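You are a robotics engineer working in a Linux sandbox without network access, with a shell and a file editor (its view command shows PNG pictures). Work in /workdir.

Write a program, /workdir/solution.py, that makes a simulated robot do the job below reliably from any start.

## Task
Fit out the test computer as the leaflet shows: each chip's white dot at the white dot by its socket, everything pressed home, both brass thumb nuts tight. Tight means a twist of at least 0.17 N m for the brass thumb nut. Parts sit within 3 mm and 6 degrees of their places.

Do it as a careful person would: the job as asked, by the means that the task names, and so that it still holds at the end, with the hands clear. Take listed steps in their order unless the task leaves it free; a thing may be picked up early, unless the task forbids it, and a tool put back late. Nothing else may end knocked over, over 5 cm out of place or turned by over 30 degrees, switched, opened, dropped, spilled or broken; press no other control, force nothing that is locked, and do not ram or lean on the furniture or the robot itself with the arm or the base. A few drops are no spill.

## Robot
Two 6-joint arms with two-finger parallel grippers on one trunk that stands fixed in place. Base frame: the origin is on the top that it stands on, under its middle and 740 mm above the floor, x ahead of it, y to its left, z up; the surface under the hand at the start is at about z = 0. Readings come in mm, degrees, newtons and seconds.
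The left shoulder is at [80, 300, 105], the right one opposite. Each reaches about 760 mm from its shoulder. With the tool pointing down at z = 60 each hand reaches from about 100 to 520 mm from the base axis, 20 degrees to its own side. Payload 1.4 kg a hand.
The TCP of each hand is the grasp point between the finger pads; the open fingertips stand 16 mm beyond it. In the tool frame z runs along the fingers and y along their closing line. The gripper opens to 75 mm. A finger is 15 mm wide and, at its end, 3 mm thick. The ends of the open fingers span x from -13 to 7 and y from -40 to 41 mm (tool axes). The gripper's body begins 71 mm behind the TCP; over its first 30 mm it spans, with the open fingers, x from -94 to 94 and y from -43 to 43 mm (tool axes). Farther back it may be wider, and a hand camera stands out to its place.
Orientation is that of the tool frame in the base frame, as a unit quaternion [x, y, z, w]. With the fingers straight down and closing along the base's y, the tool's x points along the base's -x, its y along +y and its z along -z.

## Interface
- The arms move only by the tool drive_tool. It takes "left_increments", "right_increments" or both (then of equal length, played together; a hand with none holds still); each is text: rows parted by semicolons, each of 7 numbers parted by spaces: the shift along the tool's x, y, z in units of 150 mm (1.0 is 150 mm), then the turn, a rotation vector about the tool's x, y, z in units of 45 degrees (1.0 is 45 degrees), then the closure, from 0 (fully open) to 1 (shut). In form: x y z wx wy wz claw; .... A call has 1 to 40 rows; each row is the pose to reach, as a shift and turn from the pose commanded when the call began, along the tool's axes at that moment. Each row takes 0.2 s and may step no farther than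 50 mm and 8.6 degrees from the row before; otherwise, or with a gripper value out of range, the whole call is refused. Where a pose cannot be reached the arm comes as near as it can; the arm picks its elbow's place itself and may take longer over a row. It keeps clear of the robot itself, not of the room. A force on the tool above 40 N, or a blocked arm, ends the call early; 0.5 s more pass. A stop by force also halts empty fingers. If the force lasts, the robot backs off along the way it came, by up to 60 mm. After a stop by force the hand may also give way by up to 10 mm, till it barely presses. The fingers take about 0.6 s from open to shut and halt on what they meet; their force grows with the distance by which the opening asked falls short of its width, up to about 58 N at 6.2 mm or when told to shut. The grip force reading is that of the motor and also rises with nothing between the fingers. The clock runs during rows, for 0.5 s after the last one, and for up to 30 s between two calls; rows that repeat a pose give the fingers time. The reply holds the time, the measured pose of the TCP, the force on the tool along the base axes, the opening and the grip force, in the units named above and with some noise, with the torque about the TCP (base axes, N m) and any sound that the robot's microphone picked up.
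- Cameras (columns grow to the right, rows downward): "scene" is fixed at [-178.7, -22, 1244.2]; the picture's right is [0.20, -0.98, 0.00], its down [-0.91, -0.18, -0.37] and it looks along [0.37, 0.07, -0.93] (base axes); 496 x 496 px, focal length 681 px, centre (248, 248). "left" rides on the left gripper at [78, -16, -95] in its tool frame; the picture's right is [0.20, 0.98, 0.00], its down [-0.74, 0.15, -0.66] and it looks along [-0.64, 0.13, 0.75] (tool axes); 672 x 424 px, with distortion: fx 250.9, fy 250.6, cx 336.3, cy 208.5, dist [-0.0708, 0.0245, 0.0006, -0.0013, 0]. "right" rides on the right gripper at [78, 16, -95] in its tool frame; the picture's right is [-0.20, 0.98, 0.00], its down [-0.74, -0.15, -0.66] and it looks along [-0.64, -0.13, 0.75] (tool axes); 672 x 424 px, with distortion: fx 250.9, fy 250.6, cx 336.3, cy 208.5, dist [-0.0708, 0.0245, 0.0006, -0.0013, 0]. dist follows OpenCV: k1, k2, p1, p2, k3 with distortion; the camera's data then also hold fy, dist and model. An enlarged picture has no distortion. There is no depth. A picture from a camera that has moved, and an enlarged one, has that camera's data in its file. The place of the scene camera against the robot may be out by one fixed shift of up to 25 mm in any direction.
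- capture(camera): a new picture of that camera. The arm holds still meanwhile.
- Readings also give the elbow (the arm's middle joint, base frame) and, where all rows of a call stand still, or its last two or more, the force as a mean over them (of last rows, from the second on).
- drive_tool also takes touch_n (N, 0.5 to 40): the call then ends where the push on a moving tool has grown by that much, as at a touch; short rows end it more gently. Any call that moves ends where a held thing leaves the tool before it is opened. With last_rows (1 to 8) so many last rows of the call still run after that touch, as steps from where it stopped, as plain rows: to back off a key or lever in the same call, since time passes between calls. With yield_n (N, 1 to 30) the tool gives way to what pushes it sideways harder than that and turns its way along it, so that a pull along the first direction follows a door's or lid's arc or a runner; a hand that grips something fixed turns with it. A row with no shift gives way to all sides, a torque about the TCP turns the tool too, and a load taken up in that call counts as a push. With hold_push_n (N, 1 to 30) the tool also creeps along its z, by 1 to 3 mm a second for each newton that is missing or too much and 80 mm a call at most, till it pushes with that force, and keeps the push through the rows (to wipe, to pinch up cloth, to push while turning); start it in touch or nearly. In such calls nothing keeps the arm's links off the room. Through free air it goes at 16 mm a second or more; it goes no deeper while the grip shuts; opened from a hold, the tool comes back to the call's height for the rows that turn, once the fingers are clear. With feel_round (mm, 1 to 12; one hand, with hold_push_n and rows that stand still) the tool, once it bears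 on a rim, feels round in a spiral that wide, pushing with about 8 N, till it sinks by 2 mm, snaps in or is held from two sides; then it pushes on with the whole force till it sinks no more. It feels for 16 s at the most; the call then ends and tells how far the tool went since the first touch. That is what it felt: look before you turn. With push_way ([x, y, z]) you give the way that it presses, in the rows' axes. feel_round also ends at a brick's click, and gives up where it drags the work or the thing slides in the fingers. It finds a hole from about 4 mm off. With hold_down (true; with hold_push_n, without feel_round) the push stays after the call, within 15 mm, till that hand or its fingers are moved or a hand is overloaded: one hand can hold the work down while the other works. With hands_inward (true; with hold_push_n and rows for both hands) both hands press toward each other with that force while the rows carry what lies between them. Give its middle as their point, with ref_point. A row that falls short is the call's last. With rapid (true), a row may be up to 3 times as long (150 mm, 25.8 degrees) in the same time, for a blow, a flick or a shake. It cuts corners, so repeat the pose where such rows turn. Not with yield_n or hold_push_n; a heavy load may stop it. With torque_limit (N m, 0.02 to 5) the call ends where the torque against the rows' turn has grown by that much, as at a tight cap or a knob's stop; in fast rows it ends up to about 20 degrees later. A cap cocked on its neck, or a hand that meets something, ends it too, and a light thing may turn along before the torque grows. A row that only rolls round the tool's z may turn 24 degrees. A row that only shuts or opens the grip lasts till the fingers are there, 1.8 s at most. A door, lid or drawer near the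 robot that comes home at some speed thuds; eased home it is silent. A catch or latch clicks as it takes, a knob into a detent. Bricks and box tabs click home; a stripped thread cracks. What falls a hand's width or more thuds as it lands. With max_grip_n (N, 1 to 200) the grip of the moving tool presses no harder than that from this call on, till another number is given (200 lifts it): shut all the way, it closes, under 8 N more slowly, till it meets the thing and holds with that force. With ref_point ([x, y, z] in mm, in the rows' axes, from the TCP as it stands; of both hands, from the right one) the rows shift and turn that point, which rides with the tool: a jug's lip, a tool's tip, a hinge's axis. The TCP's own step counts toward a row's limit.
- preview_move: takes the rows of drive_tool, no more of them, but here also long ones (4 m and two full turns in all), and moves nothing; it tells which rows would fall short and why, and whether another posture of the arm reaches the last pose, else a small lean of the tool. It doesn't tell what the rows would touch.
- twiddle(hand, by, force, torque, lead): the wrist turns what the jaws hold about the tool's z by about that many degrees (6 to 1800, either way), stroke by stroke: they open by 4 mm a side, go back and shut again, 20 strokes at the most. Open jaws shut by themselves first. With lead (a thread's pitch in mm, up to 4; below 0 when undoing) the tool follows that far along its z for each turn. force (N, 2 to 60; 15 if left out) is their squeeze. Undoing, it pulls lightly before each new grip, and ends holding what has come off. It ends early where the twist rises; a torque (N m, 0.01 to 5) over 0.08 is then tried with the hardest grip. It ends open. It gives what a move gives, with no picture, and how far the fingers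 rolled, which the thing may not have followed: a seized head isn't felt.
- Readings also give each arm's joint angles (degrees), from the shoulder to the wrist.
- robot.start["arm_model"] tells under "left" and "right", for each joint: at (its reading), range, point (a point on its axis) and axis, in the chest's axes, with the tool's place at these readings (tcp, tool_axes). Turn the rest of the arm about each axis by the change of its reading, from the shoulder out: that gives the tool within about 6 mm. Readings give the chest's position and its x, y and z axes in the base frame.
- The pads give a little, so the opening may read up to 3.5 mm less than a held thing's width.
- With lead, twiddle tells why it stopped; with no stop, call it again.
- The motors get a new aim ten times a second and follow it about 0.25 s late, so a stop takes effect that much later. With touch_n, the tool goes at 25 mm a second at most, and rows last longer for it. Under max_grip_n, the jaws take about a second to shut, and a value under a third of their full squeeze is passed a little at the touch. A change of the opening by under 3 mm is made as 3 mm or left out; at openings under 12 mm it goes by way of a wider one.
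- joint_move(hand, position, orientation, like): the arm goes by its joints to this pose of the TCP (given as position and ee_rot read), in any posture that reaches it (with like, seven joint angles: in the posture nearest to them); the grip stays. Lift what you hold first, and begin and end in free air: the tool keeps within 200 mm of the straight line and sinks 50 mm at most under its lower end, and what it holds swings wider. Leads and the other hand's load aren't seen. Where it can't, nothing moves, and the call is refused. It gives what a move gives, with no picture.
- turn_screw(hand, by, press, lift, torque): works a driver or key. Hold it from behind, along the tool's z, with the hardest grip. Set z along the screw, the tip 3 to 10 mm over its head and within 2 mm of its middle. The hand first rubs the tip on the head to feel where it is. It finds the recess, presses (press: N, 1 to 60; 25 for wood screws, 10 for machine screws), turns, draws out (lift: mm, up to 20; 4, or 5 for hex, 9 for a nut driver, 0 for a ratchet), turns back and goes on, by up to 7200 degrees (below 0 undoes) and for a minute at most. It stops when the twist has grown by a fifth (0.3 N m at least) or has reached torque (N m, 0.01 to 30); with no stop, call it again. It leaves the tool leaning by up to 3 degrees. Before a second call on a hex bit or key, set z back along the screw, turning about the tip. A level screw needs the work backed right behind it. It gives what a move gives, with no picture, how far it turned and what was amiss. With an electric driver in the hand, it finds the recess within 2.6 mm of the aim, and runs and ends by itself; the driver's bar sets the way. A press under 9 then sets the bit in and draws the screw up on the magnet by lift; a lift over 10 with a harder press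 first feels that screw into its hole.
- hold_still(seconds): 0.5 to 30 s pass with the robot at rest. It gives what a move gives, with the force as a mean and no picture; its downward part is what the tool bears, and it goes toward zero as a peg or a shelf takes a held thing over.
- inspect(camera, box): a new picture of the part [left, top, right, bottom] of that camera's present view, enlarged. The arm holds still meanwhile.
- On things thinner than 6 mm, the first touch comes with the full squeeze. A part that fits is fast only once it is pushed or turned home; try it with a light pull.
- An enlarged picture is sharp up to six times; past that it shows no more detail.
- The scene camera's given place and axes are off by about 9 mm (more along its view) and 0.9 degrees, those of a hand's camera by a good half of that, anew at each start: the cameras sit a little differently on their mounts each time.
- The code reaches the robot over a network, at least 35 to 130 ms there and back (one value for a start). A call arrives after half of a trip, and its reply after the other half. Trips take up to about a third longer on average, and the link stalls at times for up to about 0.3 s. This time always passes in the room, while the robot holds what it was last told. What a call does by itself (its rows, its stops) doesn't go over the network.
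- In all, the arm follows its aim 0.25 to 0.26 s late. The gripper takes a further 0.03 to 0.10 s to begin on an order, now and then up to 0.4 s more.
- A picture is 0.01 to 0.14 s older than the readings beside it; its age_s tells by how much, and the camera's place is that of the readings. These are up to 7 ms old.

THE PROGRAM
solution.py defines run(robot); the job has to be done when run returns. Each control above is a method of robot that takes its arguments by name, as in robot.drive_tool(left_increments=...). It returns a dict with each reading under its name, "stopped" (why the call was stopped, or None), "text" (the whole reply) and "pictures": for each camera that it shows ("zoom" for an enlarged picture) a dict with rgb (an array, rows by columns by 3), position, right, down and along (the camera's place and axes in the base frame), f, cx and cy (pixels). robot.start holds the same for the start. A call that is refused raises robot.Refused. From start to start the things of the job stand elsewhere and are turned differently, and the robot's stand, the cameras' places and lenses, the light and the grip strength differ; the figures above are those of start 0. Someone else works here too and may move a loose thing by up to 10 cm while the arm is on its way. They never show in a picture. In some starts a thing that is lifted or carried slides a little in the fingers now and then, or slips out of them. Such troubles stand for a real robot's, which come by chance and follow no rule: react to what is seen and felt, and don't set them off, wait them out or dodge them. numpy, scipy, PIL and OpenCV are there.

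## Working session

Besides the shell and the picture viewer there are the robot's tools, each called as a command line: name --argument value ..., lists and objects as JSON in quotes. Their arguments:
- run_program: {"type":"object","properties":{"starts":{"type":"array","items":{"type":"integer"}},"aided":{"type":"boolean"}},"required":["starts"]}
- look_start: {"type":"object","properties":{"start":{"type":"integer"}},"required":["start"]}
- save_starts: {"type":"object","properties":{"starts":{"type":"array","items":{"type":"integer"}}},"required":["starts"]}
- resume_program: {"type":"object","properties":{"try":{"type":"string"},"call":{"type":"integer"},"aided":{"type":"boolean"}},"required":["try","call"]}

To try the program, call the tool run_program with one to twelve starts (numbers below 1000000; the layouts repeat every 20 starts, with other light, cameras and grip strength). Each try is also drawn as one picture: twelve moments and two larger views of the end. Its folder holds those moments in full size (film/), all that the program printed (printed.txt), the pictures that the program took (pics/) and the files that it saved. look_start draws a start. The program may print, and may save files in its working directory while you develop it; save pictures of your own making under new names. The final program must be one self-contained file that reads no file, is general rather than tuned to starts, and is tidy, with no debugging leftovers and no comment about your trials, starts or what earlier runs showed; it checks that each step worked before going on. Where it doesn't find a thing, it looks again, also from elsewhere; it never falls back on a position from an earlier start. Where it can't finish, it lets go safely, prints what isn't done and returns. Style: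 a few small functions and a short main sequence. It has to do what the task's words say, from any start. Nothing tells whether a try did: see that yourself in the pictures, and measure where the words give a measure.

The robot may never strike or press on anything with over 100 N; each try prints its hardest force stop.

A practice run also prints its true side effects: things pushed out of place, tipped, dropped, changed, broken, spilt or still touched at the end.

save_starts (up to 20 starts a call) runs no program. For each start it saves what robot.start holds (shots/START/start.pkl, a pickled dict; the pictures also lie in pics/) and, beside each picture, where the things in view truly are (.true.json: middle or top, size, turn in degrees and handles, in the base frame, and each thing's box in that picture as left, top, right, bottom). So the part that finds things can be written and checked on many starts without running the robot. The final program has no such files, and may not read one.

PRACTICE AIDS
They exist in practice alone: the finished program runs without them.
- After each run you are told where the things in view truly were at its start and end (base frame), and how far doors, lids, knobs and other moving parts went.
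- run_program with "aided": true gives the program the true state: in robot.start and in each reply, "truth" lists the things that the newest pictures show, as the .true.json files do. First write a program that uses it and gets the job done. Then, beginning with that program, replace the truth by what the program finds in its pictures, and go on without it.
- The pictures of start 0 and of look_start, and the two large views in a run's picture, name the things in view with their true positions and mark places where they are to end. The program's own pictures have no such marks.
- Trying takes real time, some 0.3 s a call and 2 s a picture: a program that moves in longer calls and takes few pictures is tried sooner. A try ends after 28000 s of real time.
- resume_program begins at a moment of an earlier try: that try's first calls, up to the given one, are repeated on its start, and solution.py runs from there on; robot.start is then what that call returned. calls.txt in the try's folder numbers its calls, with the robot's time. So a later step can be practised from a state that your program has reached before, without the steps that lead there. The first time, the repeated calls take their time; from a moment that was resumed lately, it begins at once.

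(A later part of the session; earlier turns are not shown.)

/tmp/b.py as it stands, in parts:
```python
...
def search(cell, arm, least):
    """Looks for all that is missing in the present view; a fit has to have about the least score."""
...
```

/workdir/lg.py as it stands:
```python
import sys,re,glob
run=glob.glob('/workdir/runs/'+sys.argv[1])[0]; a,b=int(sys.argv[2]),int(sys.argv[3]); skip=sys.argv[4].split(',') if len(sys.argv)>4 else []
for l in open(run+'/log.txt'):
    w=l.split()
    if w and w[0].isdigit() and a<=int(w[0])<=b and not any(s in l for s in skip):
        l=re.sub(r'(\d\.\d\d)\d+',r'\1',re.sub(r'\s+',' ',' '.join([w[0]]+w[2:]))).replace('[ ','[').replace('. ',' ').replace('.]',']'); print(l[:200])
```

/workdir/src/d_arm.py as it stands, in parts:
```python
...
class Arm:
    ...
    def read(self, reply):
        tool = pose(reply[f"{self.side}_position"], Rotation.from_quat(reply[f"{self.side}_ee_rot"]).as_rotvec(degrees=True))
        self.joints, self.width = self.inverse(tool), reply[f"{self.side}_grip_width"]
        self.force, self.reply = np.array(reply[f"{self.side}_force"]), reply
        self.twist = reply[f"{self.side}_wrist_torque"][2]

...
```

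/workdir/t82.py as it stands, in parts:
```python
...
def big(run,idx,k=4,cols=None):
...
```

```bash
cd /workdir && python lg.py 075_start114 405 500 wipe | cut -c1-200 | head -120
```

```text
405 held [3 2 -1] tilt 105 est 103 w 17.9 F [0.2 0.5 0.3]
409 fit#252 show_held fuse 0.82 n=117 [-1.5 -4 -1 0.4 0.1 -0.3] 0.2s
409 fit#253 show_held FINGERS 0.83 n=85 [-0.1 0 0 0.1 0.1 -0 ] 0.9s
409 SHOWN 0.75 0.83 [-0.16 -0.01 -0 0.01 0.4 0.03]
409 fit#254 joint 0.76 n=160
409 fit#255 joint 0.76 n=160
409 stood -86.93 -6.26e-15 [([338.0, 65.0, 188.0], [183.0, 193.0], -129.0, 105)]
410 held [-2 2 -0] tilt 63 est 60 w 17.9 F [0.6 0.1 0.5]
411 fit#256 sight BOARD 0.85 n=274 [1.4 0 0.1 -0.1 -0.2 0 ] 0.3s
412 held [-2 2 0] tilt 62 est 60 w 17.9 F [-0.2 -1.2 1.3]
413 held [-1 2 -0] tilt 62 est 60 w 17.9 F [-0.1 0.8 0.4]
414 held [-2 2 0] tilt 63 est 60 w 18.7 F [-0.8 0 -0.1]
415 held [-2 1 -0] tilt 62 est 60 w 18.7 F [-0.4 -3.1 -0.8]
416 held [-1 0 -0] tilt 57 est 59 w 18.7 F [0.9 -2.7 -1.5]
417 held [-0 -1 -2] tilt 40 est 59 w 18.7 F [1.3 -2.1 -2.6]
418 held [0 -2 -2] tilt 27 est 59 w 18.7 F [1.5 -1.7 -1.8]
419 held [1 -3 -3] tilt 16 est 58 w 18.7 F [2.3 -3 -1.4]
420 held [2 -5 -4] tilt 3 est 58 w 18.7 F [1.2 -3.3 -2 ]
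421 held [2 -5 -3] tilt 2 est 58 w 17.9 F [3 -2.3 -1.5]
422 held [-2 3 1] tilt 3 est 1 w 17.9 F [-0.8 0.9 -1 ]
423 held [2 2 1] tilt 43 est 39 w 17.9 F [-1.2 1.5 -1.6]
427 fit#257 show_held fuse 0.63 n=98 [1.2 -0.5 -2.6 0.2 0.1 0.1] 0.1s
427 fit#258 show_held FINGERS 0.89 n=77 [0 -0 -0.1 0 -0 -0 ] 0.9s
427 SHOWN 0.84 0.89 [-0.99 -0.01 -1.34 0.02 -4.65 -0.03]
427 fit#259 joint 0.84 n=94
427 fit#260 joint 0.84 n=94
427 stood -31.58 -6.26e-15 [([317.0, 59.0, 164.0], [155.0, 173.0], -130.0, 43)]
428 held [3 2 -0] tilt 48 est 49 w 17.9 F [-1.2 1.6 -3.8]
432 fit#261 show_held fuse 0.77 n=122 [0.7 0.1 -3 0.8 0.2 0.1] 0.1s
432 fit#262 show_held FINGERS 0.79 n=61 [-0 0 0.1 -0.1 -0.1 -0 ] 0.6s
432 SHOWN 0.70 0.79 [-0.79 -0.02 -0.69 -0.04 -3.32 -0 ]
432 fit#263 joint 0.71 n=108
432 fit#264 joint 0.71 n=108
433 held [2 -0 -1] tilt 3 est 1 w 17.9 F [-3.7 -0.1 0.8]
434 fit#265 sight BOARD 0.91 n=394 [-2.7 -0.1 0.7 -0.1 0.2 0.1] 0.1s
434 fit#266 see_held fuse 0.92 n=25 [-0.1 0 0 0 -0 0.1] 0.0s
434 fit#267 see_held fuse 0.96 n=25 [-0 -0 -0.7 -0 -0.1 0.1] 0.0s
434 miss [-4.7 -1.78 -10.95 -0.22 1.07 0.49] in hand [-0.13 0.01 0.04 0.01 -0 0.05]
435 held [2 1 -2] tilt 4 est 0 w 17.9 F [-0.5 0.7 0.5]
436 held [2 1 -1] tilt 4 est 0 w 17.9 F [-1.1 0.2 -0.2]
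437 held [2 1 -1] tilt 4 est 0 w 17.9 F [-0.1 -0.4 0.3]
438 held [2 0 -2] tilt 4 est 0 w 17.9 F [0.2 -1.3 0.1]
439 fit#268 sight BOARD 0.91 n=337 [0.1 -0.2 0.1 -0 0 -0.1] 0.2s
439 fit#269 see_held fuse 0.47 n=50 [-0.8 0 0.3 -0 -0 -0.1] 0.1s
439 fit#270 see_held fuse 0.80 n=50 [-0.7 0 8.3 -0 -1 -0 ] 0.1s
439 SLID 0.47 0.79
439 miss [0.98 -0.49 -8.44 0.09 0.87 0.02] in hand [-0 -0.01 0 -0 -0 -0.02]
440 held [3 2 -9] tilt 4 est 0 w 17.9 F [1.2 0.9 3.9]
441 held [3 2 -10] tilt 4 est 0 w 17.9 F [2.4 0.7 4.8]
442 held [3 2 -9] tilt 4 est 0 w 17.9 F [6.7 0.1 8 ]
443 held [3 2 -9] tilt 5 est 0 w 17.9 F [3.5 1.4 7.2]
444 fit#271 sight BOARD 0.90 n=355 [-0.2 -1 -0.5 0.1 0 -0.3] 0.3s
444 fit#272 see_held fuse 0.45 n=59 [0 0 0 -0 0 -0.1] 0.2s
444 fit#273 see_held fuse 0.58 n=59 [0 -0 5.5 -0 -0.3 0 ] 0.5s
444 miss [-0.69 -0.73 -3.96 0.29 0 -0.27] in hand [0 0 0.04 -0.02 0 -0.05]
445 held [3 1 -9] tilt 4 est 0 w 17.9 F [7.4 -0.1 10.4]
446 held [3 1 -9] tilt 4 est 0 w 17.9 F [10.6 -0.4 9.8]
447 held [3 1 -9] tilt 4 est 0 w 17.9 F [9.7 -0.8 11.2]
448 held [3 1 -9] tilt 4 est 0 w 17.9 F [7.6 0.6 10.9]
449 fit#274 sight BOARD 0.90 n=369 [-0.1 -0.1 -0.3 -0.1 0 0.1] 0.2s
449 fit#275 see_held fuse 0.57 n=59 [0.1 -0 0 -0 0 -0 ] 0.1s
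449 fit#276 see_held fuse 0.62 n=57 [0 -0 4.6 -0 -0.1 0 ] 0.1s
449 miss [-0.59 -0.57 -3.4 -0.09 0.18 0.11] in hand [0.05 -0 0.03 -0.01 0 -0.02]
450 held [3 1 -9] tilt 4 est 0 w 17.9 F [8.3 0.7 11.2]
451 held [3 1 -9] tilt 4 est 1 w 17.9 F [4.7 1.5 10.6]
452 held [3 1 -9] tilt 4 est 1 w 17.9 F [9.2 0.5 10.5]
453 held [3 1 -9] tilt 4 est 1 w 17.9 F [8.3 1.6 9.9]
454 fit#277 sight BOARD 0.91 n=380 [-0 -0.2 -0.1 -0.1 0.1 -0 ] 0.1s
454 fit#278 see_held fuse 0.58 n=60 [0.1 -0 0.1 -0 0 -0 ] 0.1s
454 fit#279 see_held fuse 0.63 n=57 [0 -0 3.2 0 0.2 -0 ] 0.3s
454 miss [-0.64 -0.51 -3.41 -0.03 -0.36 0.18] in hand [0.12 -0.01 0.07 -0.01 0.01 -0.03]
455 held [3 1 -9] tilt 4 est 0 w 17.9 F [6.3 1 10.1]
456 held [2 1 -9] tilt 4 est 1 w 17.9 F [6.2 1.7 11.2]
457 held [2 1 -9] tilt 4 est 1 w 17.9 F [6.7 0.2 11.4]
458 held [3 1 -9] tilt 4 est 1 w 17.9 F [7.3 0.5 9.7]
459 fit#280 sight BOARD 0.91 n=369 [-0.1 0.3 0.1 -0 -0.1 0.1] 0.1s
459 fit#281 see_held fuse 0.61 n=58 [0.2 -0 0 -0 0 -0 ] 0.0s
459 fit#282 see_held fuse 0.78 n=51 [0 -0 2.4 0 0.4 0 ] 0.1s
459 SLID 0.61 0.78
459 miss [-0.41 -0.27 -4.55 -0.11 -0.73 0.14] in hand [0 0 0 -0 -0 0.03]
460 held [4 2 -11] tilt 4 est 2 w 17.9 F [9.5 1.9 15.8]
461 held [2 1 -8] tilt 4 est 1 w 17.9 F [11.4 0.4 27.2]
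462 held [4 2 -11] tilt 4 est 2 w 17.9 F [10.5 2 17.4]
463 fit#283 sight BOARD 0.90 n=356 [-1.6 -0.3 -1.2 -0 0.3 -0.1] 0.1s
463 fit#284 see_held fuse 0.54 n=62 [0.1 -0 -0.2 0 0 0 ] 0.0s
463 fit#285 see_held fuse 0.86 n=35 [0 -0.4 -11.9 0 0.1 -0 ] 0.1s
463 pushed 20 11.19 0.49 [0.05 -0.03 11.15 0.32 1.5 0 ] [10.5 2 17.4]
464 held [3 2 -12] tilt 3 est 2 w 17.9 F [10.1 1.2 10.2]
465 REPLY drive_tool {} | stopped in row 6 (left hand): the held thing left the tool; the commanded pose is now the measured one | left joints allow a turn about the tool's z of: [120.0, -120.0]
466 TROUBLE Lost('the fuse is not where it was')
470 LOOKOUT left [60 0 90 83 110 -100]
471 fit#286 search BOARD 0.06 n=418 [4.3 4.9 2.3 0.7 -0.5 -0.3] 0.4s
472 fit#287 fit_loose LYING_FUSE 0.28 n=129 [-1.4 6.7 0.7 3.1 5.3 7.4] 0.3s
472 fit#288 fit_loose LYING_FUSE 0.36 n=129 [3.7 5.2 1.1 1.4 -0.3 7.6] 0.3s
472 score fuse [np.float64(0.28), np.float64(0.36)] [353.35 144.5 8.63 0.02 -2.06 165.06]
472 candidate 0.31 [270.93 267.15 2.25] 5
473 fit#289 fit_loose LYING_FUSE 0.19 n=103 [-3.7 0 1.2 0.5 10.9 -10.6] 0.7s
473 fit#290 fit_loose LYING_FUSE 0.09 n=157 [-0.7 -0.3 -0.6 -2.4 8.2 -5.4] 0.6s
473 score fuse [np.float64(0.19), np.float64(0.09)] [267.26 255.35 24.93 4.3 10.1 29.89]
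474 LOOKOUT left [40 0 90 83 110 -50]
475 fit#291 search BOARD 0.09 n=570 [-0.5 -1.6 -0.2 -0.2 0.1 -0.2] 1.6s
476 fit#292 fit_holder RACK 0.99 n=493 [2.4 1.6 -0 -0 -0.1 0.1] 0.5s
477 fit#293 fit_loose LYING_FUSE 0.20 n=138 [1.8 4.6 -0 5.7 -3.2 -0.4] 1.3s
477 fit#294 fit_loose LYING_FUSE 0.16 n=142 [1.4 0.6 -0 -0.1 5.1 4.8] 1.2s
477 score fuse [np.float64(0.2), np.float64(0.16)] [335.5 199.91 21.25 7 2.23 -93.89]
478 LOOKOUT left [20 0 90 83 70 100]
479 fit#295 search BOARD 0.12 n=140 [5.4 2.6 2 0.4 -0.6 -0.3] 0.7s
480 fit#296 fit_holder RACK 0.99 n=332 [-1.3 -4 0.6 -0.1 0.1 -0.1] 0.3s
481 LOOKOUT left [-40 0 90 83 70 50]
482 fit#297 search BOARD 0.11 n=352 [8.3 2 0.7 0.3 -1.2 -0 ] 0.5s
483 LOOKOUT left [-20 0 90 83 110 -100]
484 fit#298 search BOARD 0.22 n=132 [-5.5 -1.1 -0 -0.1 0.4 -0.6] 0.1s
485 fit#299 fit_holder TRAY 0.98 n=229 [1.6 2.5 1.3 0 0.2 -0.1] 0.0s
486 LOOKOUT left [20 -15 120 83 70 50]
487 fit#300 search BOARD 0.11 n=96 [-1.5 9.3 3.6 1.1 -0.2 0.9] 0.4s
488 fit#301 fit_holder RACK 0.96 n=242 [-3.9 0.3 0.7 -0 0.2 -0.2] 0.2s
488 candidate 0.52 [284.93 267.02 2.25] 5
489 fit#302 fit_loose LYING_FUSE 0.37 n=120 [-0.6 1.1 1.2 16.1 5.9 -7.2] 0.4s
489 fit#303 fit_loose LYING_FUSE 0.39 n=118 [0.3 3.4 0.6 24.3 -1.3 -7 ] 0.5s
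489 score fuse [np.float64(0.37), np.float64(0.39)] [266.27 254.63 24.38 22.97 -8.85 28.6 ]
```

View /workdir/runs/075_start114/film.png

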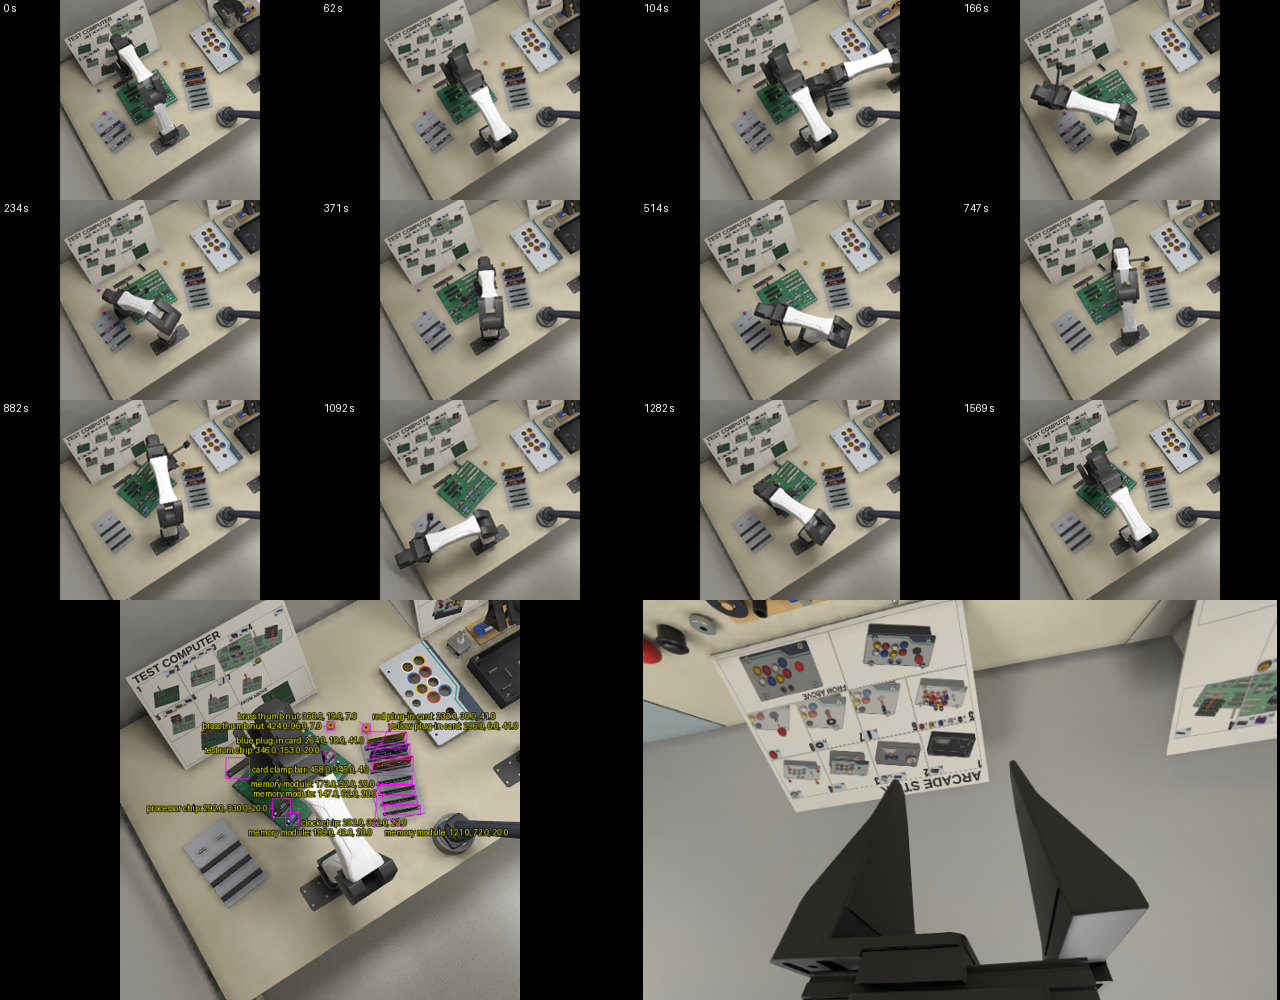

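```bash
cd /workdir && cat t82.py; python t82.py 075_start114 5 266 269 270 273 282 284 285 263 264
```

```text
from dev import *
def big(run,idx,k=4,cols=None):
    run=glob.glob('/workdir/runs/'+run)[0]; ims=[]
    for i in idx:
        d=fits_of(run)[i]; p=d['pic'].get(); T=[Thing(t.shape,d['motion']@t.pose) for t in d['things']]
        px=p.pixels(corners_of(T[0],6)); a=np.clip(px.min(0),0,p.size).astype(int); b=np.clip(px.max(0),0,p.size).astype(int)
        raw=cv2.resize(p.rgb[...,::-1],None,fx=k,fy=k,interpolation=cv2.INTER_CUBIC); raw=(255*(raw/255)**0.7).astype(np.uint8)
        e=visible_edges(p,T,d['others'],1500); q,n,off,st=edge_evidence(p,e,e.points,e.tangents,1)
        for (u,v),g in zip(q,st.max(1)): cv2.circle(raw,(int((u+.5)*k),int((v+.5)*k)),1,(0,255,255) if g>.2 else (0,0,255),-1)
        ims.append(label(raw[a[1]*k:b[1]*k,a[0]*k:b[0]*k],'#%d %.2f'%(i,d['score'])))
    sheet(ims,cols or len(ims))
if __name__=='__main__': big(sys.argv[1],[int(a) for a in sys.argv[3:]],int(sys.argv[2]))
```

View /workdir/v/a.png

```text
read_image /workdir/v/a.png failed: ret.returncode=1, ret.stderr=b'convert: the picture is 8100x590 pixels; each side may be at most 4096\n'
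```

```bash
cd /workdir && python -c "
from t82 import *
big('075_start114',[266,269,270,273,282,284,285,263,264],3,3)"
```

```text
(no output)
```

View /workdir/v/a.png

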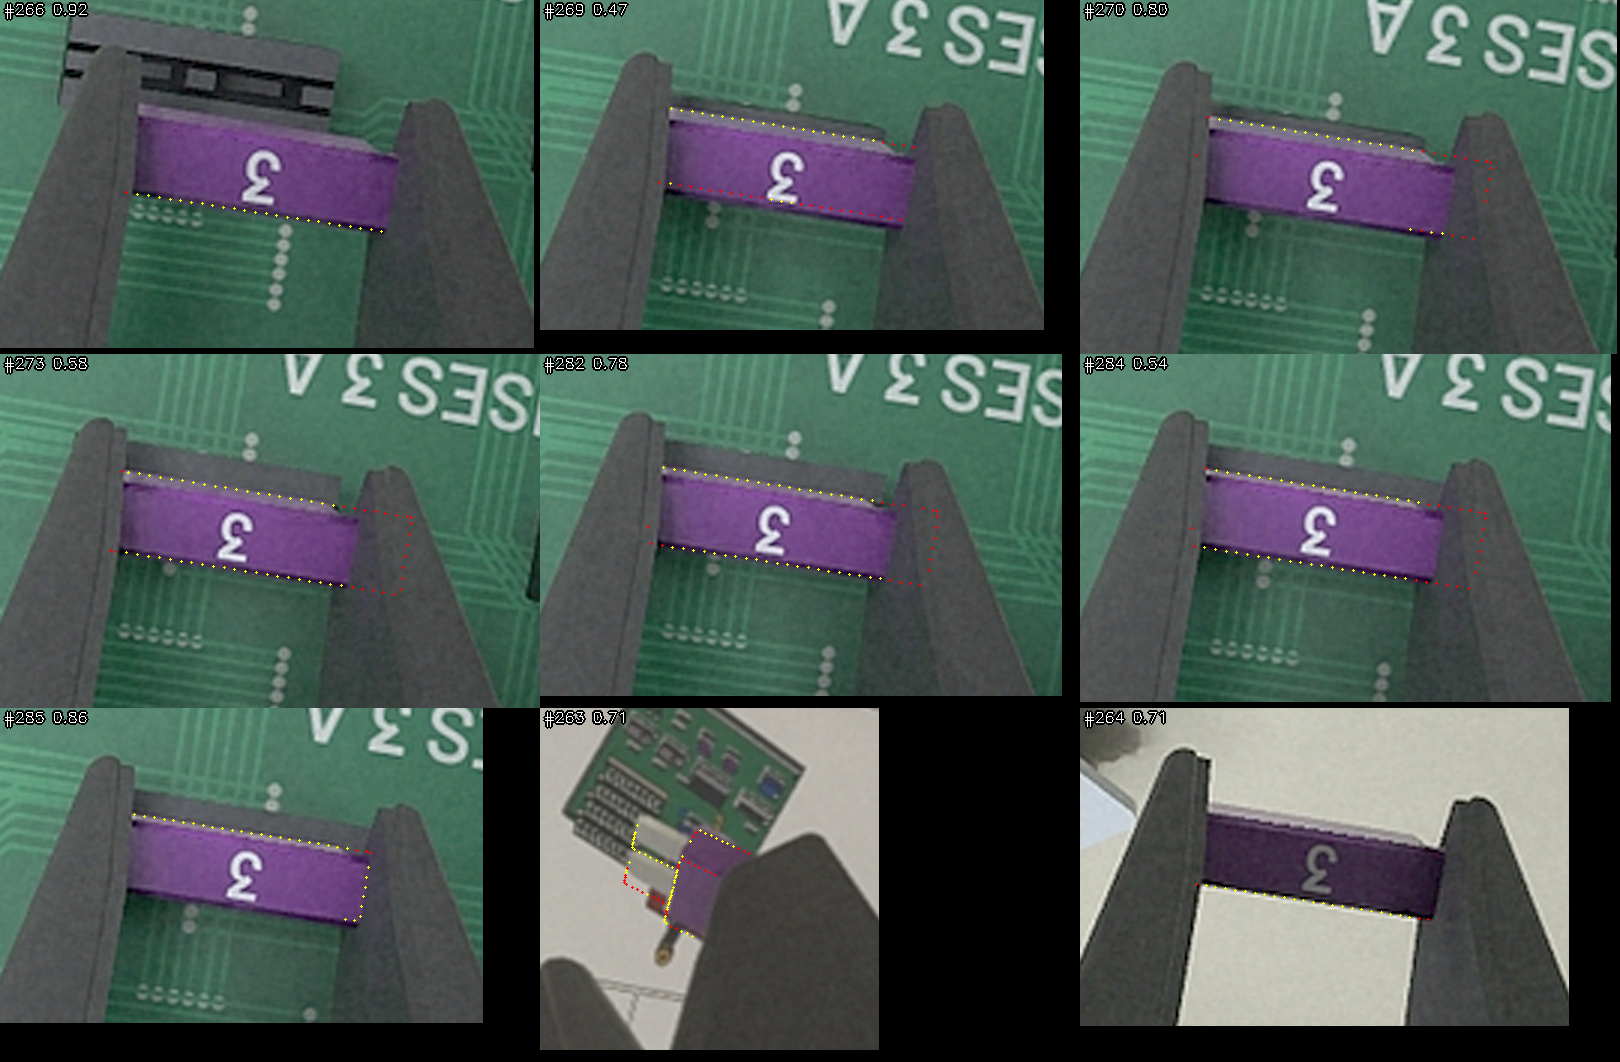

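```bash
cd /workdir && cat > slid.py <<'E'
import glob,re,sys
for run in sorted(glob.glob('runs/07[0245]_*')+glob.glob('runs/06[6-9]_*')):
    try: L=open(run+'/log.txt').read().split('\n')
    except: continue
    for i,l in enumerate(L):
        if ' SLID ' in l:
            f=L[i-1].split(None,2)[2]; f0=L[i-2].split(None,2)[2]
            if 'see_held' not in f: continue
            before=next((x for x in L[i::-1] if ' held [' in x),''); after=next((x for x in L[i:] if ' held [' in x),'')
            shown=next((k for k in range(i,0,-1) if 'SHOWN' in L[k] or 'gripped' in L[k]),0)
            first=next((x for x in L[shown:] if ' held [' in x),'')
            g=lambda x:re.sub(r'\s+',' ',re.search(r'\[.*?\]',x).group(0)).replace('.','') if x else ''
            nxt=L[i+1].split()[2]
            kind=f.split()[2]; sc=re.search(r'(\d\.\d\d) n=(\d+) (\[.*\])',f); s0=re.search(r'(\d\.\d\d) n=(\d+)',f0)
            print(run[5:].replace('start',''),l.split()[0],kind,nxt,s0.group(1),s0.group(2),'>',sc.group(1),sc.group(2),re.sub(r'\s+',' ',sc.group(3)),'| shown',g(first),'before',g(before),'after',g(after))
E
python slid.py | sort -k3,3 -s | cut -c1-170
```

```text
066_16 263 ROM miss 0.73 140 > 0.89 140 [-1.1 1.8 -0.5 1.3 0. 0. ] | shown [-11 -1 1] before [-5 3 -1] after [-3 2 -1]
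072_91 173 ROM miss 0.67 135 > 0.87 136 [-0.4 1.3 -1.1 3.3 -0. 0.1] | shown [20 -8 -1] before [ 5 -9 -2] after [ 5 -10 -1]
066_15 819 blue miss 0.34 105 > 0.55 102 [-1. -1.2 1.9 -0.7 -0.3 -0.1] | shown [ 6 -5 0] before [ 6 -5 0] after [ 7 -4 -1]
066_15 848 blue pushed 0.38 110 > 0.57 107 [-0.6 -1.5 3.3 -1.1 0. -0.6] | shown [ 7 -5 -1] before [ 7 -5 -1] after [ 9 -4 -5]
066_15 858 blue miss 0.41 111 > 0.59 107 [-0. -3.7 3.9 -3.4 -0.5 -0.4] | shown [ 8 -7 -2] before [ 8 -6 -2] after [ 9 -4 -6]
066_15 889 blue miss 0.40 105 > 0.60 102 [-0.1 -1.6 5.7 -1.1 -0.2 0.4] | shown [ 7 -6 -1] before [ 7 -6 -1] after [ 9 -5 -7]
066_15 897 blue miss 0.47 105 > 0.69 102 [ 1. -0.1 -1.7 -0.7 0.4 0.3] | shown [ 9 -5 -3] before [ 9 -5 -3] after [ 8 -5 -0]
069_55 803 blue miss 0.36 109 > 0.53 115 [-1.6 -1.8 2.3 -1.5 1. -0.3] | shown [ 7 -7 2] before [ 7 -5 2] after [ 8 -4 -0]
069_55 839 blue miss 0.42 108 > 0.62 101 [-1.5 -1.3 1.9 -1. 1. -0.2] | shown [ 8 -7 -1] before [ 8 -6 0] after [ 9 -5 -2]
069_55 1041 blue miss 0.54 115 > 0.69 98 [ 0. 1.5 0.1 1.8 -0. 0.3] | shown [ 9 -6 -1] before [ 9 -6 -1] after [ 9 -6 -1]
069_55 1078 blue miss 0.49 106 > 0.66 92 [-1.3 -1. 2.1 -0.7 0.9 0.1] | shown [ 9 -6 -0] before [ 9 -6 -0] after [ 9 -6 -3]
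069_58 880 blue pushed 0.62 108 > 0.78 106 [ 1.8 -1.4 1.7 -1.3 -1.6 -0.3] | shown [19 -6 -1] before [19 -5 -1] after [24 -2 5]
069_58 920 blue pushed 0.60 107 > 0.76 107 [ 0.7 -1.3 -0.4 -1.4 -0.5 -0.6] | shown [18 -5 -2] before [18 -5 -2] after [17 -7 -0]
069_59 760 blue miss 0.41 94 > 0.58 86 [-0.7 -3.5 2.9 -3.3 0.2 -0.6] | shown [-4 -8 1] before [-5 -7 1] after [-5 -5 -2]
069_59 779 blue miss 0.49 91 > 0.66 76 [-0.9 -1.2 2.5 -1. 0.6 0.2] | shown [-5 -7 -1] before [-5 -7 -1] after [-3 -7 -3]
069_59 802 blue miss 0.48 106 > 0.66 101 [-0.5 -2.8 2.7 -2.7 0. -0.6] | shown [-5 -7 -0] before [-4 -8 -1] after [-4 -6 -4]
069_59 836 blue miss 0.51 116 > 0.74 106 [ 0.2 -3.3 5.8 -2.7 -0.9 -0.1] | shown [ -4 -10 1] before [ -4 -10 1] after [-4 -7 -4]
069_59 905 blue miss 0.63 89 > 0.81 90 [ 1.4 -1.1 3.8 -0.5 -1.8 -0.1] | shown [-4 -8 -1] before [-3 -7 -1] after [-3 -7 -4]
069_59 923 blue miss 0.69 109 > 0.90 106 [-0.6 -1.2 3.4 -0.5 -0.1 0. ] | shown [-5 -8 -1] before [-5 -7 -0] after [-4 -6 -4]
069_59 940 blue miss 0.69 91 > 0.86 88 [ 1.3 -1.1 3.4 -0.5 -1.7 -0. ] | shown [-4 -8 -1] before [-3 -7 -1] after [-4 -6 -4]
069_59 982 blue miss 0.73 107 > 0.89 106 [ 1.6 -0.8 2.1 -0.4 -1.7 -0.4] | shown [-4 -8 -1] before [-3 -7 -1] after [-4 -6 -3]
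072_84 755 blue miss 0.75 119 > 0.96 114 [ 0.3 0.1 -1.8 0.2 -0.1 -0.1] | shown [ 1 2 -1] before [-0 4 -1] after [0 3 0]
075_111 755 blue miss 0.67 89 > 0.99 97 [ 0.1 -1.3 -5.1 -1.2 -0.2 -0.1] | shown [ 9 -13 -5] before [ 9 -13 -5] after [ 9 -11 1]
072_82 766 clamp miss 0.65 271 > 0.89 273 [-0.8 -0.2 -0.3 -0.3 1.6 0. ] | shown [-9 -1 0] before [-9 1 1] after [-8 0 1]
066_14 236 clock miss 0.44 143 > 0.70 144 [-0.7 -0.1 -1.8 -3.3 -0.1 -0.1] | shown [-3 -0 -1] before [-2 2 1] after [-0 1 2]
066_28 313 clock miss 0.75 165 > 0.92 165 [-1.4 -2.2 -1. 0.9 0.2 -0.9] | shown [-17 5 1] before [-14 -0 1] after [-14 3 2]
075_108 258 clock miss 0.77 143 > 0.98 131 [-0.3 3.6 -2.7 4.3 0.7 -1.3] | shown [-17 1 -0] before [-15 3 0] after [-15 1 3]
066_1 385 fuse miss 0.64 74 > 0.83 56 [-0.5 0.6 0.5 2.5 -0.3 -0.4] | shown [ 7 -4 0] before [ 7 -4 0] after [ 9 -3 0]
066_1 524 fuse miss 0.69 100 > 0.87 108 [ 0.6 -0.5 -1.2 -0.4 -1.4 -0.3] | shown [10 -4 0] before [10 -4 0] after [ 9 -2 2]
066_10 418 fuse miss 0.64 73 > 0.84 60 [-0.4 0.5 0.3 2. -0.2 -0.4] | shown [-8 1 0] before [-8 1 0] after [-8 2 0]
066_11 525 fuse pushed 0.54 65 > 0.72 15 [ -0.1 0.6 -10.5 -0.2 0.2 0.1] | shown [ 9 -6 -1] before [13 -6 3] after [20 -1 -4]
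066_14 375 fuse miss 0.35 48 > 0.63 89 [1.2 1. 2.5 2.7 0.5 0.3] | shown [0 2 0] before [0 2 0] after [-2 2 -2]
066_14 454 fuse miss 0.63 79 > 0.79 83 [ 0.4 -0.2 -2.1 -0.1 -1.6 0.5] | shown [ 3 1 -2] before [ 3 1 -2] after [3 1 0]
066_14 462 fuse miss 0.74 84 > 0.92 25 [-0. -0. -0.5 -0. 0. 0.2] | shown [ 3 1 -2] before [2 2 0] after [3 2 1]
066_15 323 fuse miss 0.78 26 > 0.95 26 [-0.7 0. -4.1 -0.1 -0.1 1.2] | shown [ 8 -1 -0] before [ 8 -1 -0] after [ 8 -1 4]
066_15 333 fuse miss 0.75 25 > 0.93 28 [ 0.7 0. 1.2 0. -0.8 -0.5] | shown [ 8 -1 -0] before [ 8 -2 3] after [ 8 -1 2]
066_15 361 fuse miss 0.58 44 > 0.84 45 [ 0.5 0.6 -0.2 1.7 0.4 0. ] | shown [ 6 -2 1] before [ 6 -2 1] after [ 5 -2 1]
066_15 485 fuse miss 0.75 104 > 0.90 115 [ 0.2 -0.2 -1.5 1.1 -0.3 0.1] | shown [ 7 -2 1] before [ 7 -2 0] after [ 6 -1 2]
066_16 510 fuse miss 0.27 118 > 0.73 133 [-0.7 0.1 -4.7 -0.1 1.8 0.1] | shown [-9 2 -2] before [-9 2 -2] after [-8 3 3]
066_16 531 fuse miss 0.06 119 > 0.73 132 [-0.3 0.4 -7.5 0.2 0.6 0.1] | shown [-9 3 -4] before [-9 3 -4] after [-9 2 3]
066_3 330 fuse miss 0.64 84 > 0.88 26 [-0. -0. -0.7 0. -0. -0. ] | shown [ 7 -3 -1] before [ 7 -3 -1] after [ 7 -3 0]
066_3 332 fuse miss 0.67 84 > 0.88 28 [ 0.1 -0.5 -0.5 -0. 0.1 0.1] | shown [ 7 -3 -1] before [ 7 -3 0] after [ 7 -2 1]
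066_6 392 fuse pushed 0.65 94 > 0.98 14 [ -0. -0.8 -12.4 0.1 -0.2 -0.1] | shown [-4 4 -1] before [-4 4 -1] after [-1 7 -2]
066_7 361 fuse miss 0.15 122 > 0.68 127 [-0.8 -0.3 -4. -0. 1.9 -0.3] | shown [ 1 3 -0] before [ 1 3 -0] after [1 3 4]
066_7 381 fuse miss 0.25 129 > 0.63 129 [-0.3 0.3 -3.3 -0.1 1. -0.2] | shown [1 2 0] before [1 2 0] after [0 3 3]
066_7 400 fuse miss 0.52 128 > 0.73 126 [-0.2 -0. -3.2 0.2 0.5 0. ] | shown [ 2 2 -0] before [-0 3 -0] after [0 3 3]
066_7 414 fuse miss 0.35 127 > 0.54 127 [-0.1 -0. -3.1 -0. 0.1 -0.1] | shown [1 2 0] before [1 2 0] after [-0 3 4]
069_47 460 fuse miss 0.36 120 > 0.58 116 [ 2.5 0.8 -1.7 0.2 -7.4 -0.3] | shown [1 4 1] before [1 4 1] after [1 4 3]
069_50 439 fuse miss 0.66 62 > 0.86 58 [ 0.1 0.7 -0.3 2.5 -0.6 -0.5] | shown [-8 -0 1] before [-8 -0 1] after [-8 1 1]
069_58 327 fuse pushed 0.00 0 > 0.95 19 [-0.1 -0. -1.8 -0. -0.1 0.1] | shown [20 -4 -1] before [21 -3 -1] after [16 -3 1]
069_58 352 fuse miss 0.66 65 > 0.88 62 [ 0. 0.7 -0.6 2. -0.3 -0.5] | shown [17 -4 1] before [17 -3 1] after [17 -4 2]
069_59 312 fuse pushed 0.00 0 > 0.92 12 [-0.2 -0. -1.7 0. -0. -0.1] | shown [-3 -4 -1] before [-3 -4 -1] after [-6 -3 1]
069_59 339 fuse miss 0.63 77 > 0.78 54 [-0.2 1.7 -0.8 5.6 -0.1 -0.7] | shown [-5 -4 1] before [-5 -4 0] after [-4 -4 2]
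069_64 366 fuse miss 0.61 117 > 0.79 118 [ 1.1 0.2 -0.7 0.7 -2.2 -0.5] | shown [3 4 0] before [3 4 0] after [2 3 1]
070_63 297 fuse miss 0.38 79 > 0.68 82 [-0.6 -0.2 -1.2 -0.1 2.3 0.1] | shown [ 6 -4 -1] before [ 7 -3 -1] after [ 7 -3 1]
070_63 330 fuse miss 0.57 63 > 0.79 61 [-0.2 0.9 -0.7 2.8 0.1 -0. ] | shown [ 4 -4 0] before [ 4 -4 0] after [ 4 -3 1]
070_70 390 fuse miss 0.58 48 > 0.73 49 [-0.1 0.7 -0.3 2.6 -0.1 -0. ] | shown [-8 -0 0] before [-8 -0 0] after [-7 -1 2]
070_74 360 fuse miss 0.60 59 > 0.87 57 [-0.1 0.7 -0.3 2.6 -0.1 -0. ] | shown [-1 1 1] before [-1 1 1] after [-1 1 2]
070_76 352 fuse pushed 0.00 0 > 0.85 20 [ 0.1 -0. -1.1 0. -0. 0. ] | shown [-7 -1 -2] before [-8 0 -1] after [-8 -0 -1]
070_76 368 fuse miss 0.00 0 > 0.87 24 [ 0.2 -0. -2. 0. 0. 0. ] | shown [-7 -1 -3] before [-8 -0 -2] after [-9 -0 -1]
070_78 365 fuse miss 0.45 48 > 0.69 74 [ 0.6 0.1 0.4 0. -2.5 0.3] | shown [21 -3 -1] before [21 -3 -1] after [21 -3 -2]
070_78 377 fuse pushed 0.00 0 > 1.00 12 [-0.1 -0. -1.3 -0. -0.2 0.1] | shown [21 -3 -1] before [21 -3 -2] after [17 -1 1]
070_78 401 fuse miss 0.64 59 > 0.82 59 [-0.1 0.7 -0.3 2.5 -0. -0.1] | shown [17 -3 0] before [17 -3 0] after [17 -2 1]
070_79 348 fuse miss 0.59 53 > 0.79 48 [-0.2 1.2 -0.9 3.7 0.1 -0. ] | shown [-4 -4 0] before [-4 -4 0] after [-4 -4 1]
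070_79 424 fuse miss 0.38 75 > 0.93 76 [ 0.9 0. 0.3 0.1 -3.1 -0. ] | shown [-2 -4 -1] before [-2 -3 -1] after [-2 -4 -1]
072_81 422 fuse miss 0.61 63 > 0.79 62 [-0.2 0.4 -0.5 1.5 -0. -0. ] | shown [ 8 -3 0] before [ 8 -3 0] after [ 7 -3 1]
072_81 520 fuse miss 0.62 74 > 0.84 70 [ 0.8 -0.1 -0.4 0.1 -2.2 -0.2] | shown [ 9 -3 1] before [ 9 -2 0] after [ 9 -2 2]
072_82 431 fuse miss 0.50 109 > 0.69 110 [-0.6 -0.1 -0.1 -0. 2.4 -0.1] | shown [-9 2 0] before [-8 2 0] after [-8 3 1]
072_83 347 fuse pushed 0.59 42 > 0.78 31 [-0.1 0.1 -0.8 0.6 0. -0. ] | shown [ 5 -4 1] before [ 5 -5 0] after [ 7 -3 -1]
072_84 335 fuse miss 0.32 25 > 0.60 78 [ 0.3 -0.1 -0.6 -0. -2.1 0. ] | shown [ 2 1 -3] before [ 1 2 -3] after [ 1 2 -2]
072_84 430 fuse miss 0.56 126 > 0.79 126 [ 0.9 0.1 -1.2 0.1 -2.1 -0. ] | shown [4 4 1] before [5 3 1] after [2 3 1]
072_90 410 fuse miss 0.51 51 > 0.82 49 [-0.2 0.8 -1.1 1.4 0. -0. ] | shown [-8 0 0] before [-8 0 0] after [-8 1 2]
074_93 375 fuse miss 0.59 123 > 0.75 123 [ 0.7 0.1 -0.6 -0. -1.6 -0.1] | shown [ 2 9 -0] before [ 2 9 -0] after [3 9 1]
074_93 472 fuse miss 0.52 101 > 0.69 102 [-0.3 -0.3 -0.1 0.1 2.2 -0. ] | shown [6 9 1] before [6 9 1] after [5 8 0]
075_107 467 fuse miss 0.52 123 > 0.88 121 [ 1.2 0.1 -2.1 0.1 -2.9 -0.1] | shown [0 2 1] before [0 2 1] after [-0 1 3]
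075_108 508 fuse pushed 0.49 55 > 0.65 55 [-1.1 -0. -0.1 0.1 3.2 -0. ] | shown [-12 2 0] before [-12 2 0] after [-20 7 -2]
075_109 381 fuse miss 0.58 101 > 0.76 100 [ 0.9 0.1 -0.4 -0.1 -2.1 -0.1] | shown [-3 12 1] before [-3 12 1] after [-4 11 2]
075_110 458 fuse miss 0.70 33 > 0.88 25 [-0. -0. -0.1 -0. 0. 0.1] | shown [-5 -0 -0] before [-5 -0 -0] after [-5 0 -1]
075_111 489 fuse pushed 0.00 0 > 1.00 12 [-0.1 -0. -1.9 0. -0.2 -0. ] | shown [ 9 -8 -1] before [10 -7 -0] after [ 13 -17 1]
075_114 351 fuse miss 0.72 67 > 0.87 63 [-0.1 0.8 -0.4 3. -0.1 -0.1] | shown [-1 -0 0] before [-1 -0 0] after [-1 1 1]
075_114 439 fuse miss 0.47 50 > 0.80 50 [-0.7 0. 8.3 -0. -1. -0. ] | shown [ 2 -0 -1] before [ 2 0 -2] after [ 3 2 -9]
075_114 459 fuse miss 0.61 58 > 0.78 51 [ 0. -0. 2.4 0. 0.4 0. ] | shown [ 2 -0 -1] before [ 3 1 -9] after [ 4 2 -11]
075_115 393 fuse miss 0.72 32 > 0.87 50 [-0.1 -0. -7.7 0. -0.8 0. ] | shown [ 8 -2 -2] before [ 8 -1 -1] after [ 9 -2 6]
075_115 426 fuse miss 0.66 63 > 0.83 60 [-0.1 0.4 -0.2 1.7 0. -0. ] | shown [ 7 -2 1] before [ 7 -2 1] after [ 7 -2 1]
072_88 536 heat miss 0.54 503 > 0.82 499 [-0.2 4.7 2.2 2.5 0.6 -0.6] | shown [-12 7 2] before [-12 6 2] after [-13 2 0]
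075_108 527 heat miss 0.70 444 > 0.87 440 [-0.2 1. -1.1 0.4 0.3 0. ] | shown [-20 7 -2] before [-12 1 -2] after [-12 1 -1]
075_111 507 heat miss 0.54 488 > 0.73 489 [-0.5 1.1 -1.3 0.3 -0.2 0.4] | shown [ 13 -17 1] before [ 8 -9 -2] after [ 8 -10 -1]
066_10 638 memory miss 0.30 95 > 0.75 74 [ -0.6 -0.3 -11.5 -0.1 -0.5 0.6] | shown [ -7 2 -13] before [ -7 2 -13] after [-3 4 -1]
066_11 708 memory miss 0.33 124 > 0.56 99 [ 1.3 -0.1 -4.2 -1.1 -1. -0.7] | shown [ 6 -14 -1] before [ 6 -14 -1] after [ 5 -14 3]
066_14 528 memory miss 0.25 128 > 0.55 116 [-0.8 -0.1 -4.4 -1.2 -0.1 -0.3] | shown [ 0 4 -2] before [ 0 4 -2] after [2 5 2]
066_14 566 memory miss 0.41 121 > 0.59 114 [-0.5 0.3 -2. 0.6 -0.3 0.1] | shown [ 0 2 -0] before [ 0 2 -0] after [1 4 2]
066_14 610 memory miss 0.58 102 > 0.75 100 [-0.4 -0.2 -2.7 -0.5 -0.7 0.1] | shown [ 0 2 -2] before [ 0 2 -2] after [2 2 1]
066_15 653 memory miss 0.27 120 > 0.77 113 [-0.2 -0.2 -4.8 -2.2 -0.4 -0.3] | shown [ 3 -4 -2] before [ 3 -4 -2] after [ 4 -3 3]
066_6 590 memory miss 0.52 123 > 0.69 109 [ 0.4 -0.3 -1.7 -1.3 -0.3 -0.1] | shown [-3 10 3] before [-2 10 3] after [-3 11 5]
066_7 583 memory miss 0.54 130 > 0.72 123 [ 0.1 -0.6 -2.4 -1.5 0.1 -0.4] | shown [0 6 2] before [-0 5 2] after [-0 6 4]
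066_7 624 memory pushed 0.67 120 > 0.82 114 [ 0.5 0.2 -2.8 -0.1 -0.6 -0.1] | shown [0 5 1] before [1 5 1] after [ 2 6 -0]
066_7 687 memory miss 0.50 129 > 0.75 126 [ 0.8 0.1 -3. 0.1 -0.3 -0.3] | shown [1 4 0] before [1 4 0] after [-1 5 4]
066_9 552 memory miss 0.55 132 > 0.74 128 [ 0.4 0. -2.9 0.5 -0.6 -0.1] | shown [ 4 20 1] before [ 4 21 1] after [ 4 22 4]
066_9 626 memory miss 0.45 117 > 0.60 125 [-0.2 0.2 -2.6 -0.4 0.7 0.4] | shown [ 5 18 1] before [ 5 18 1] after [ 5 19 4]
066_9 663 memory miss 0.58 100 > 0.76 93 [ 0.3 0.4 -2.2 0.7 0.3 0.8] | shown [ 6 18 0] before [ 6 18 0] after [ 5 19 2]
069_52 589 memory pushed 0.51 122 > 0.68 112 [ 0.3 -0. -2.3 -1. -0.7 0.2] | shown [-1 7 -0] before [-1 7 0] after [1 8 1]
069_55 558 memory miss 0.61 123 > 0.78 106 [ 0.4 -0.4 -2.9 0.8 -0.7 0. ] | shown [ 3 -9 -2] before [ 3 -9 -2] after [ 4 -7 1]
069_59 532 memory miss 0.55 124 > 0.70 114 [ 0.8 -0.2 -1.3 0.9 -1.1 0.1] | shown [-8 -8 1] before [-7 -7 0] after [-8 -6 2]
070_63 601 memory pushed 0.69 118 > 0.86 118 [ 0.3 -0.4 -2.2 0.4 -0.1 -0.1] | shown [ 3 -6 -1] before [ 4 -4 -1] after [ 2 -3 -2]
070_66 598 memory pushed 0.67 123 > 0.83 121 [ 0.3 0.2 -1.4 -0. 0. 0.4] | shown [-1 9 1] before [-1 10 1] after [3 7 4]
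070_69 591 memory miss 0.58 145 > 0.73 123 [ 0.1 -0.1 -1.8 -1.3 -0. 0. ] | shown [ 5 19 1] before [ 4 20 0] after [ 4 20 3]
070_69 659 memory miss 0.60 109 > 0.80 111 [ 0.1 0.5 -2.3 -0.2 0. 0.4] | shown [ 6 18 -1] before [ 4 19 -1] after [ 4 18 3]
070_69 676 memory miss 0.51 126 > 0.73 105 [ 0.2 0.2 -1.7 1. -0. 0.2] | shown [ 5 18 -2] before [ 5 18 -2] after [ 4 19 1]
070_76 592 memory miss 0.48 148 > 0.68 131 [-0.2 -0.7 -1.8 -1.6 0.2 -0.1] | shown [-6 4 1] before [-5 5 1] after [-7 5 3]
070_78 689 memory miss 0.62 136 > 0.79 123 [ 0.2 0. -2.7 1.2 -0.1 0. ] | shown [17 -5 -1] before [17 -5 -1] after [17 -5 1]
072_82 508 memory pushed 0.61 119 > 0.77 116 [ 0.3 -0.6 -1.9 -0.1 -0.1 -0. ] | shown [-10 -1 -0] before [-9 1 -1] after [-9 3 -5]
072_83 531 memory miss 0.57 111 > 0.73 94 [-0. -0.2 -1.4 0.9 0. -0. ] | shown [ 3 -6 -0] before [ 3 -6 0] after [ 3 -5 1]
072_83 563 memory miss 0.59 109 > 0.76 90 [-0.1 -0.3 -1.3 0.4 0.1 0. ] | shown [ 3 -6 -1] before [ 3 -6 -1] after [ 3 -5 1]
072_84 517 memory miss 0.45 99 > 0.60 96 [ 0. -0.2 -2.3 -1.1 -0. -0. ] | shown [2 6 1] before [2 6 1] after [2 6 3]
072_85 634 memory pushed 0.70 132 > 0.85 123 [ 0.2 0.7 -1.7 0.5 -0.1 0. ] | shown [-3 13 2] before [-3 13 1] after [ 6 14 3]
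072_86 570 memory miss 0.40 130 > 0.56 112 [ 0.1 -0.2 -1.8 -0.9 0. -0.1] | shown [-2 8 1] before [-2 9 1] after [-2 9 3]
072_86 610 memory miss 0.64 68 > 0.79 59 [ 0.3 0.2 -2.5 0.2 -0. 0.1] | shown [ 0 8 -1] before [-1 10 -1] after [-2 10 2]
072_87 537 memory pushed 0.55 142 > 0.71 140 [ 0. -0. -1.7 -0.7 -0.1 -0. ] | shown [-1 7 1] before [0 6 1] after [1 6 0]
072_88 663 memory miss 0.61 137 > 0.77 117 [ 0.1 -0.2 -2. 1.3 -0.2 0.1] | shown [-10 6 1] before [-10 8 0] after [-9 8 3]
072_88 693 memory miss 0.53 136 > 0.71 115 [ 0.1 -0.3 -2.6 1. -0.1 0.1] | shown [-10 5 -0] before [-10 5 -0] after [-10 8 2]
074_93 595 memory pushed 0.61 135 > 0.78 127 [ 0.3 0.3 -1.8 -0.7 -0.1 0. ] | shown [ 4 14 1] before [ 4 13 1] after [8 9 0]
075_107 665 memory miss 0.53 148 > 0.70 130 [ 0.1 0. -2.4 -1. -0.1 -0.1] | shown [-0 5 1] before [-1 6 1] after [0 5 3]
075_109 727 memory miss 0.43 126 > 0.63 116 [ 0.2 0.4 -3.3 0.9 -0.1 0.1] | shown [ 4 17 -2] before [ 4 17 -2] after [ 4 18 2]
066_11 860 red miss 0.53 104 > 0.72 102 [ 0.8 -0.3 -2.2 -0.5 -0.1 -0.4] | shown [ 10 -14 0] before [ 10 -14 0] after [ 9 -14 3]
070_74 717 red miss 0.68 107 > 0.91 109 [ 0. -0.5 -6. -0.9 0. -0.1] | shown [-1 1 -4] before [-1 1 -4] after [-1 2 2]
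072_83 636 red miss 0.63 96 > 0.86 99 [ 0.1 -1.8 -5.3 -1.9 -0.2 -0. ] | shown [ 5 -9 -6] before [ 5 -9 -6] after [ 5 -7 0]
072_87 672 red miss 0.42 122 > 0.99 120 [ 0.3 0.4 -5.3 0.2 -0.2 0.2] | shown [-2 5 -2] before [-2 5 -2] after [-3 5 2]
072_91 708 red miss 0.45 112 > 0.83 102 [ 0.2 -0.9 -5.4 -1.2 -0.1 -0.2] | shown [ 9 -15 -4] before [ 9 -15 -4] after [ 9 -14 1]
066_1 883 thumb miss 0.59 151 > 0.83 159 [-0.4 0.3 1.4 4. -0.4 -0.2] | shown  before [ 8 -4 1] after 
066_11 1134 thumb pushed 0.63 165 > 0.80 170 [-1.2 3.2 1.8 1.8 -0. -0.2] | shown  before [ 10 -12 0] after 
066_16 1180 thumb pushed 0.65 160 > 0.91 174 [-1.2 0.1 0.7 0.5 -1.3 -0.1] | shown  before [-9 4 2] after 
066_7 934 thumb miss 0.67 168 > 0.84 176 [-0.2 -1.6 -1. -1.3 0.3 -0. ] | shown  before [-1 2 3] after 
066_7 1103 thumb miss 0.71 170 > 0.86 175 [ 1.1 -3.3 -0.1 -1.2 -0.6 0. ] | shown  before [-1 2 3] after 
066_0 746 yellow miss 0.51 115 > 0.76 116 [ 0.8 0.5 -1.8 0.6 -0. 0.1] | shown [-6 3 -0] before [-7 5 1] after [-8 4 2]
066_15 777 yellow miss 0.48 94 > 0.86 103 [-0.4 -1.7 -8.8 -2.4 -0.2 -0. ] | shown [ 6 -7 -8] before [ 6 -7 -8] after [ 7 -5 1]
069_52 690 yellow miss 0.39 107 > 0.71 110 [ 0.1 1.1 -1.6 1.2 0.3 -0.1] | shown [-4 5 -1] before [-5 6 -1] after [-6 6 0]
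070_74 766 yellow miss 0.64 103 > 0.98 107 [ 0.1 -0.5 -6.8 -1. -0.1 -0.1] | shown [-1 1 -6] before [-1 1 -6] after [-1 1 1]
070_76 744 yellow miss 0.36 103 > 0.95 100 [ 0.1 0.5 -4.2 0.5 -0. 0.2] | shown [-8 2 -2] before [-8 2 -2] after [-9 3 2]
072_86 689 yellow miss 0.80 115 > 0.97 108 [ 0.4 0.3 -1.7 0.3 -0.1 -0. ] | shown [-6 8 -1] before [-6 8 0] after [-6 8 1]
```

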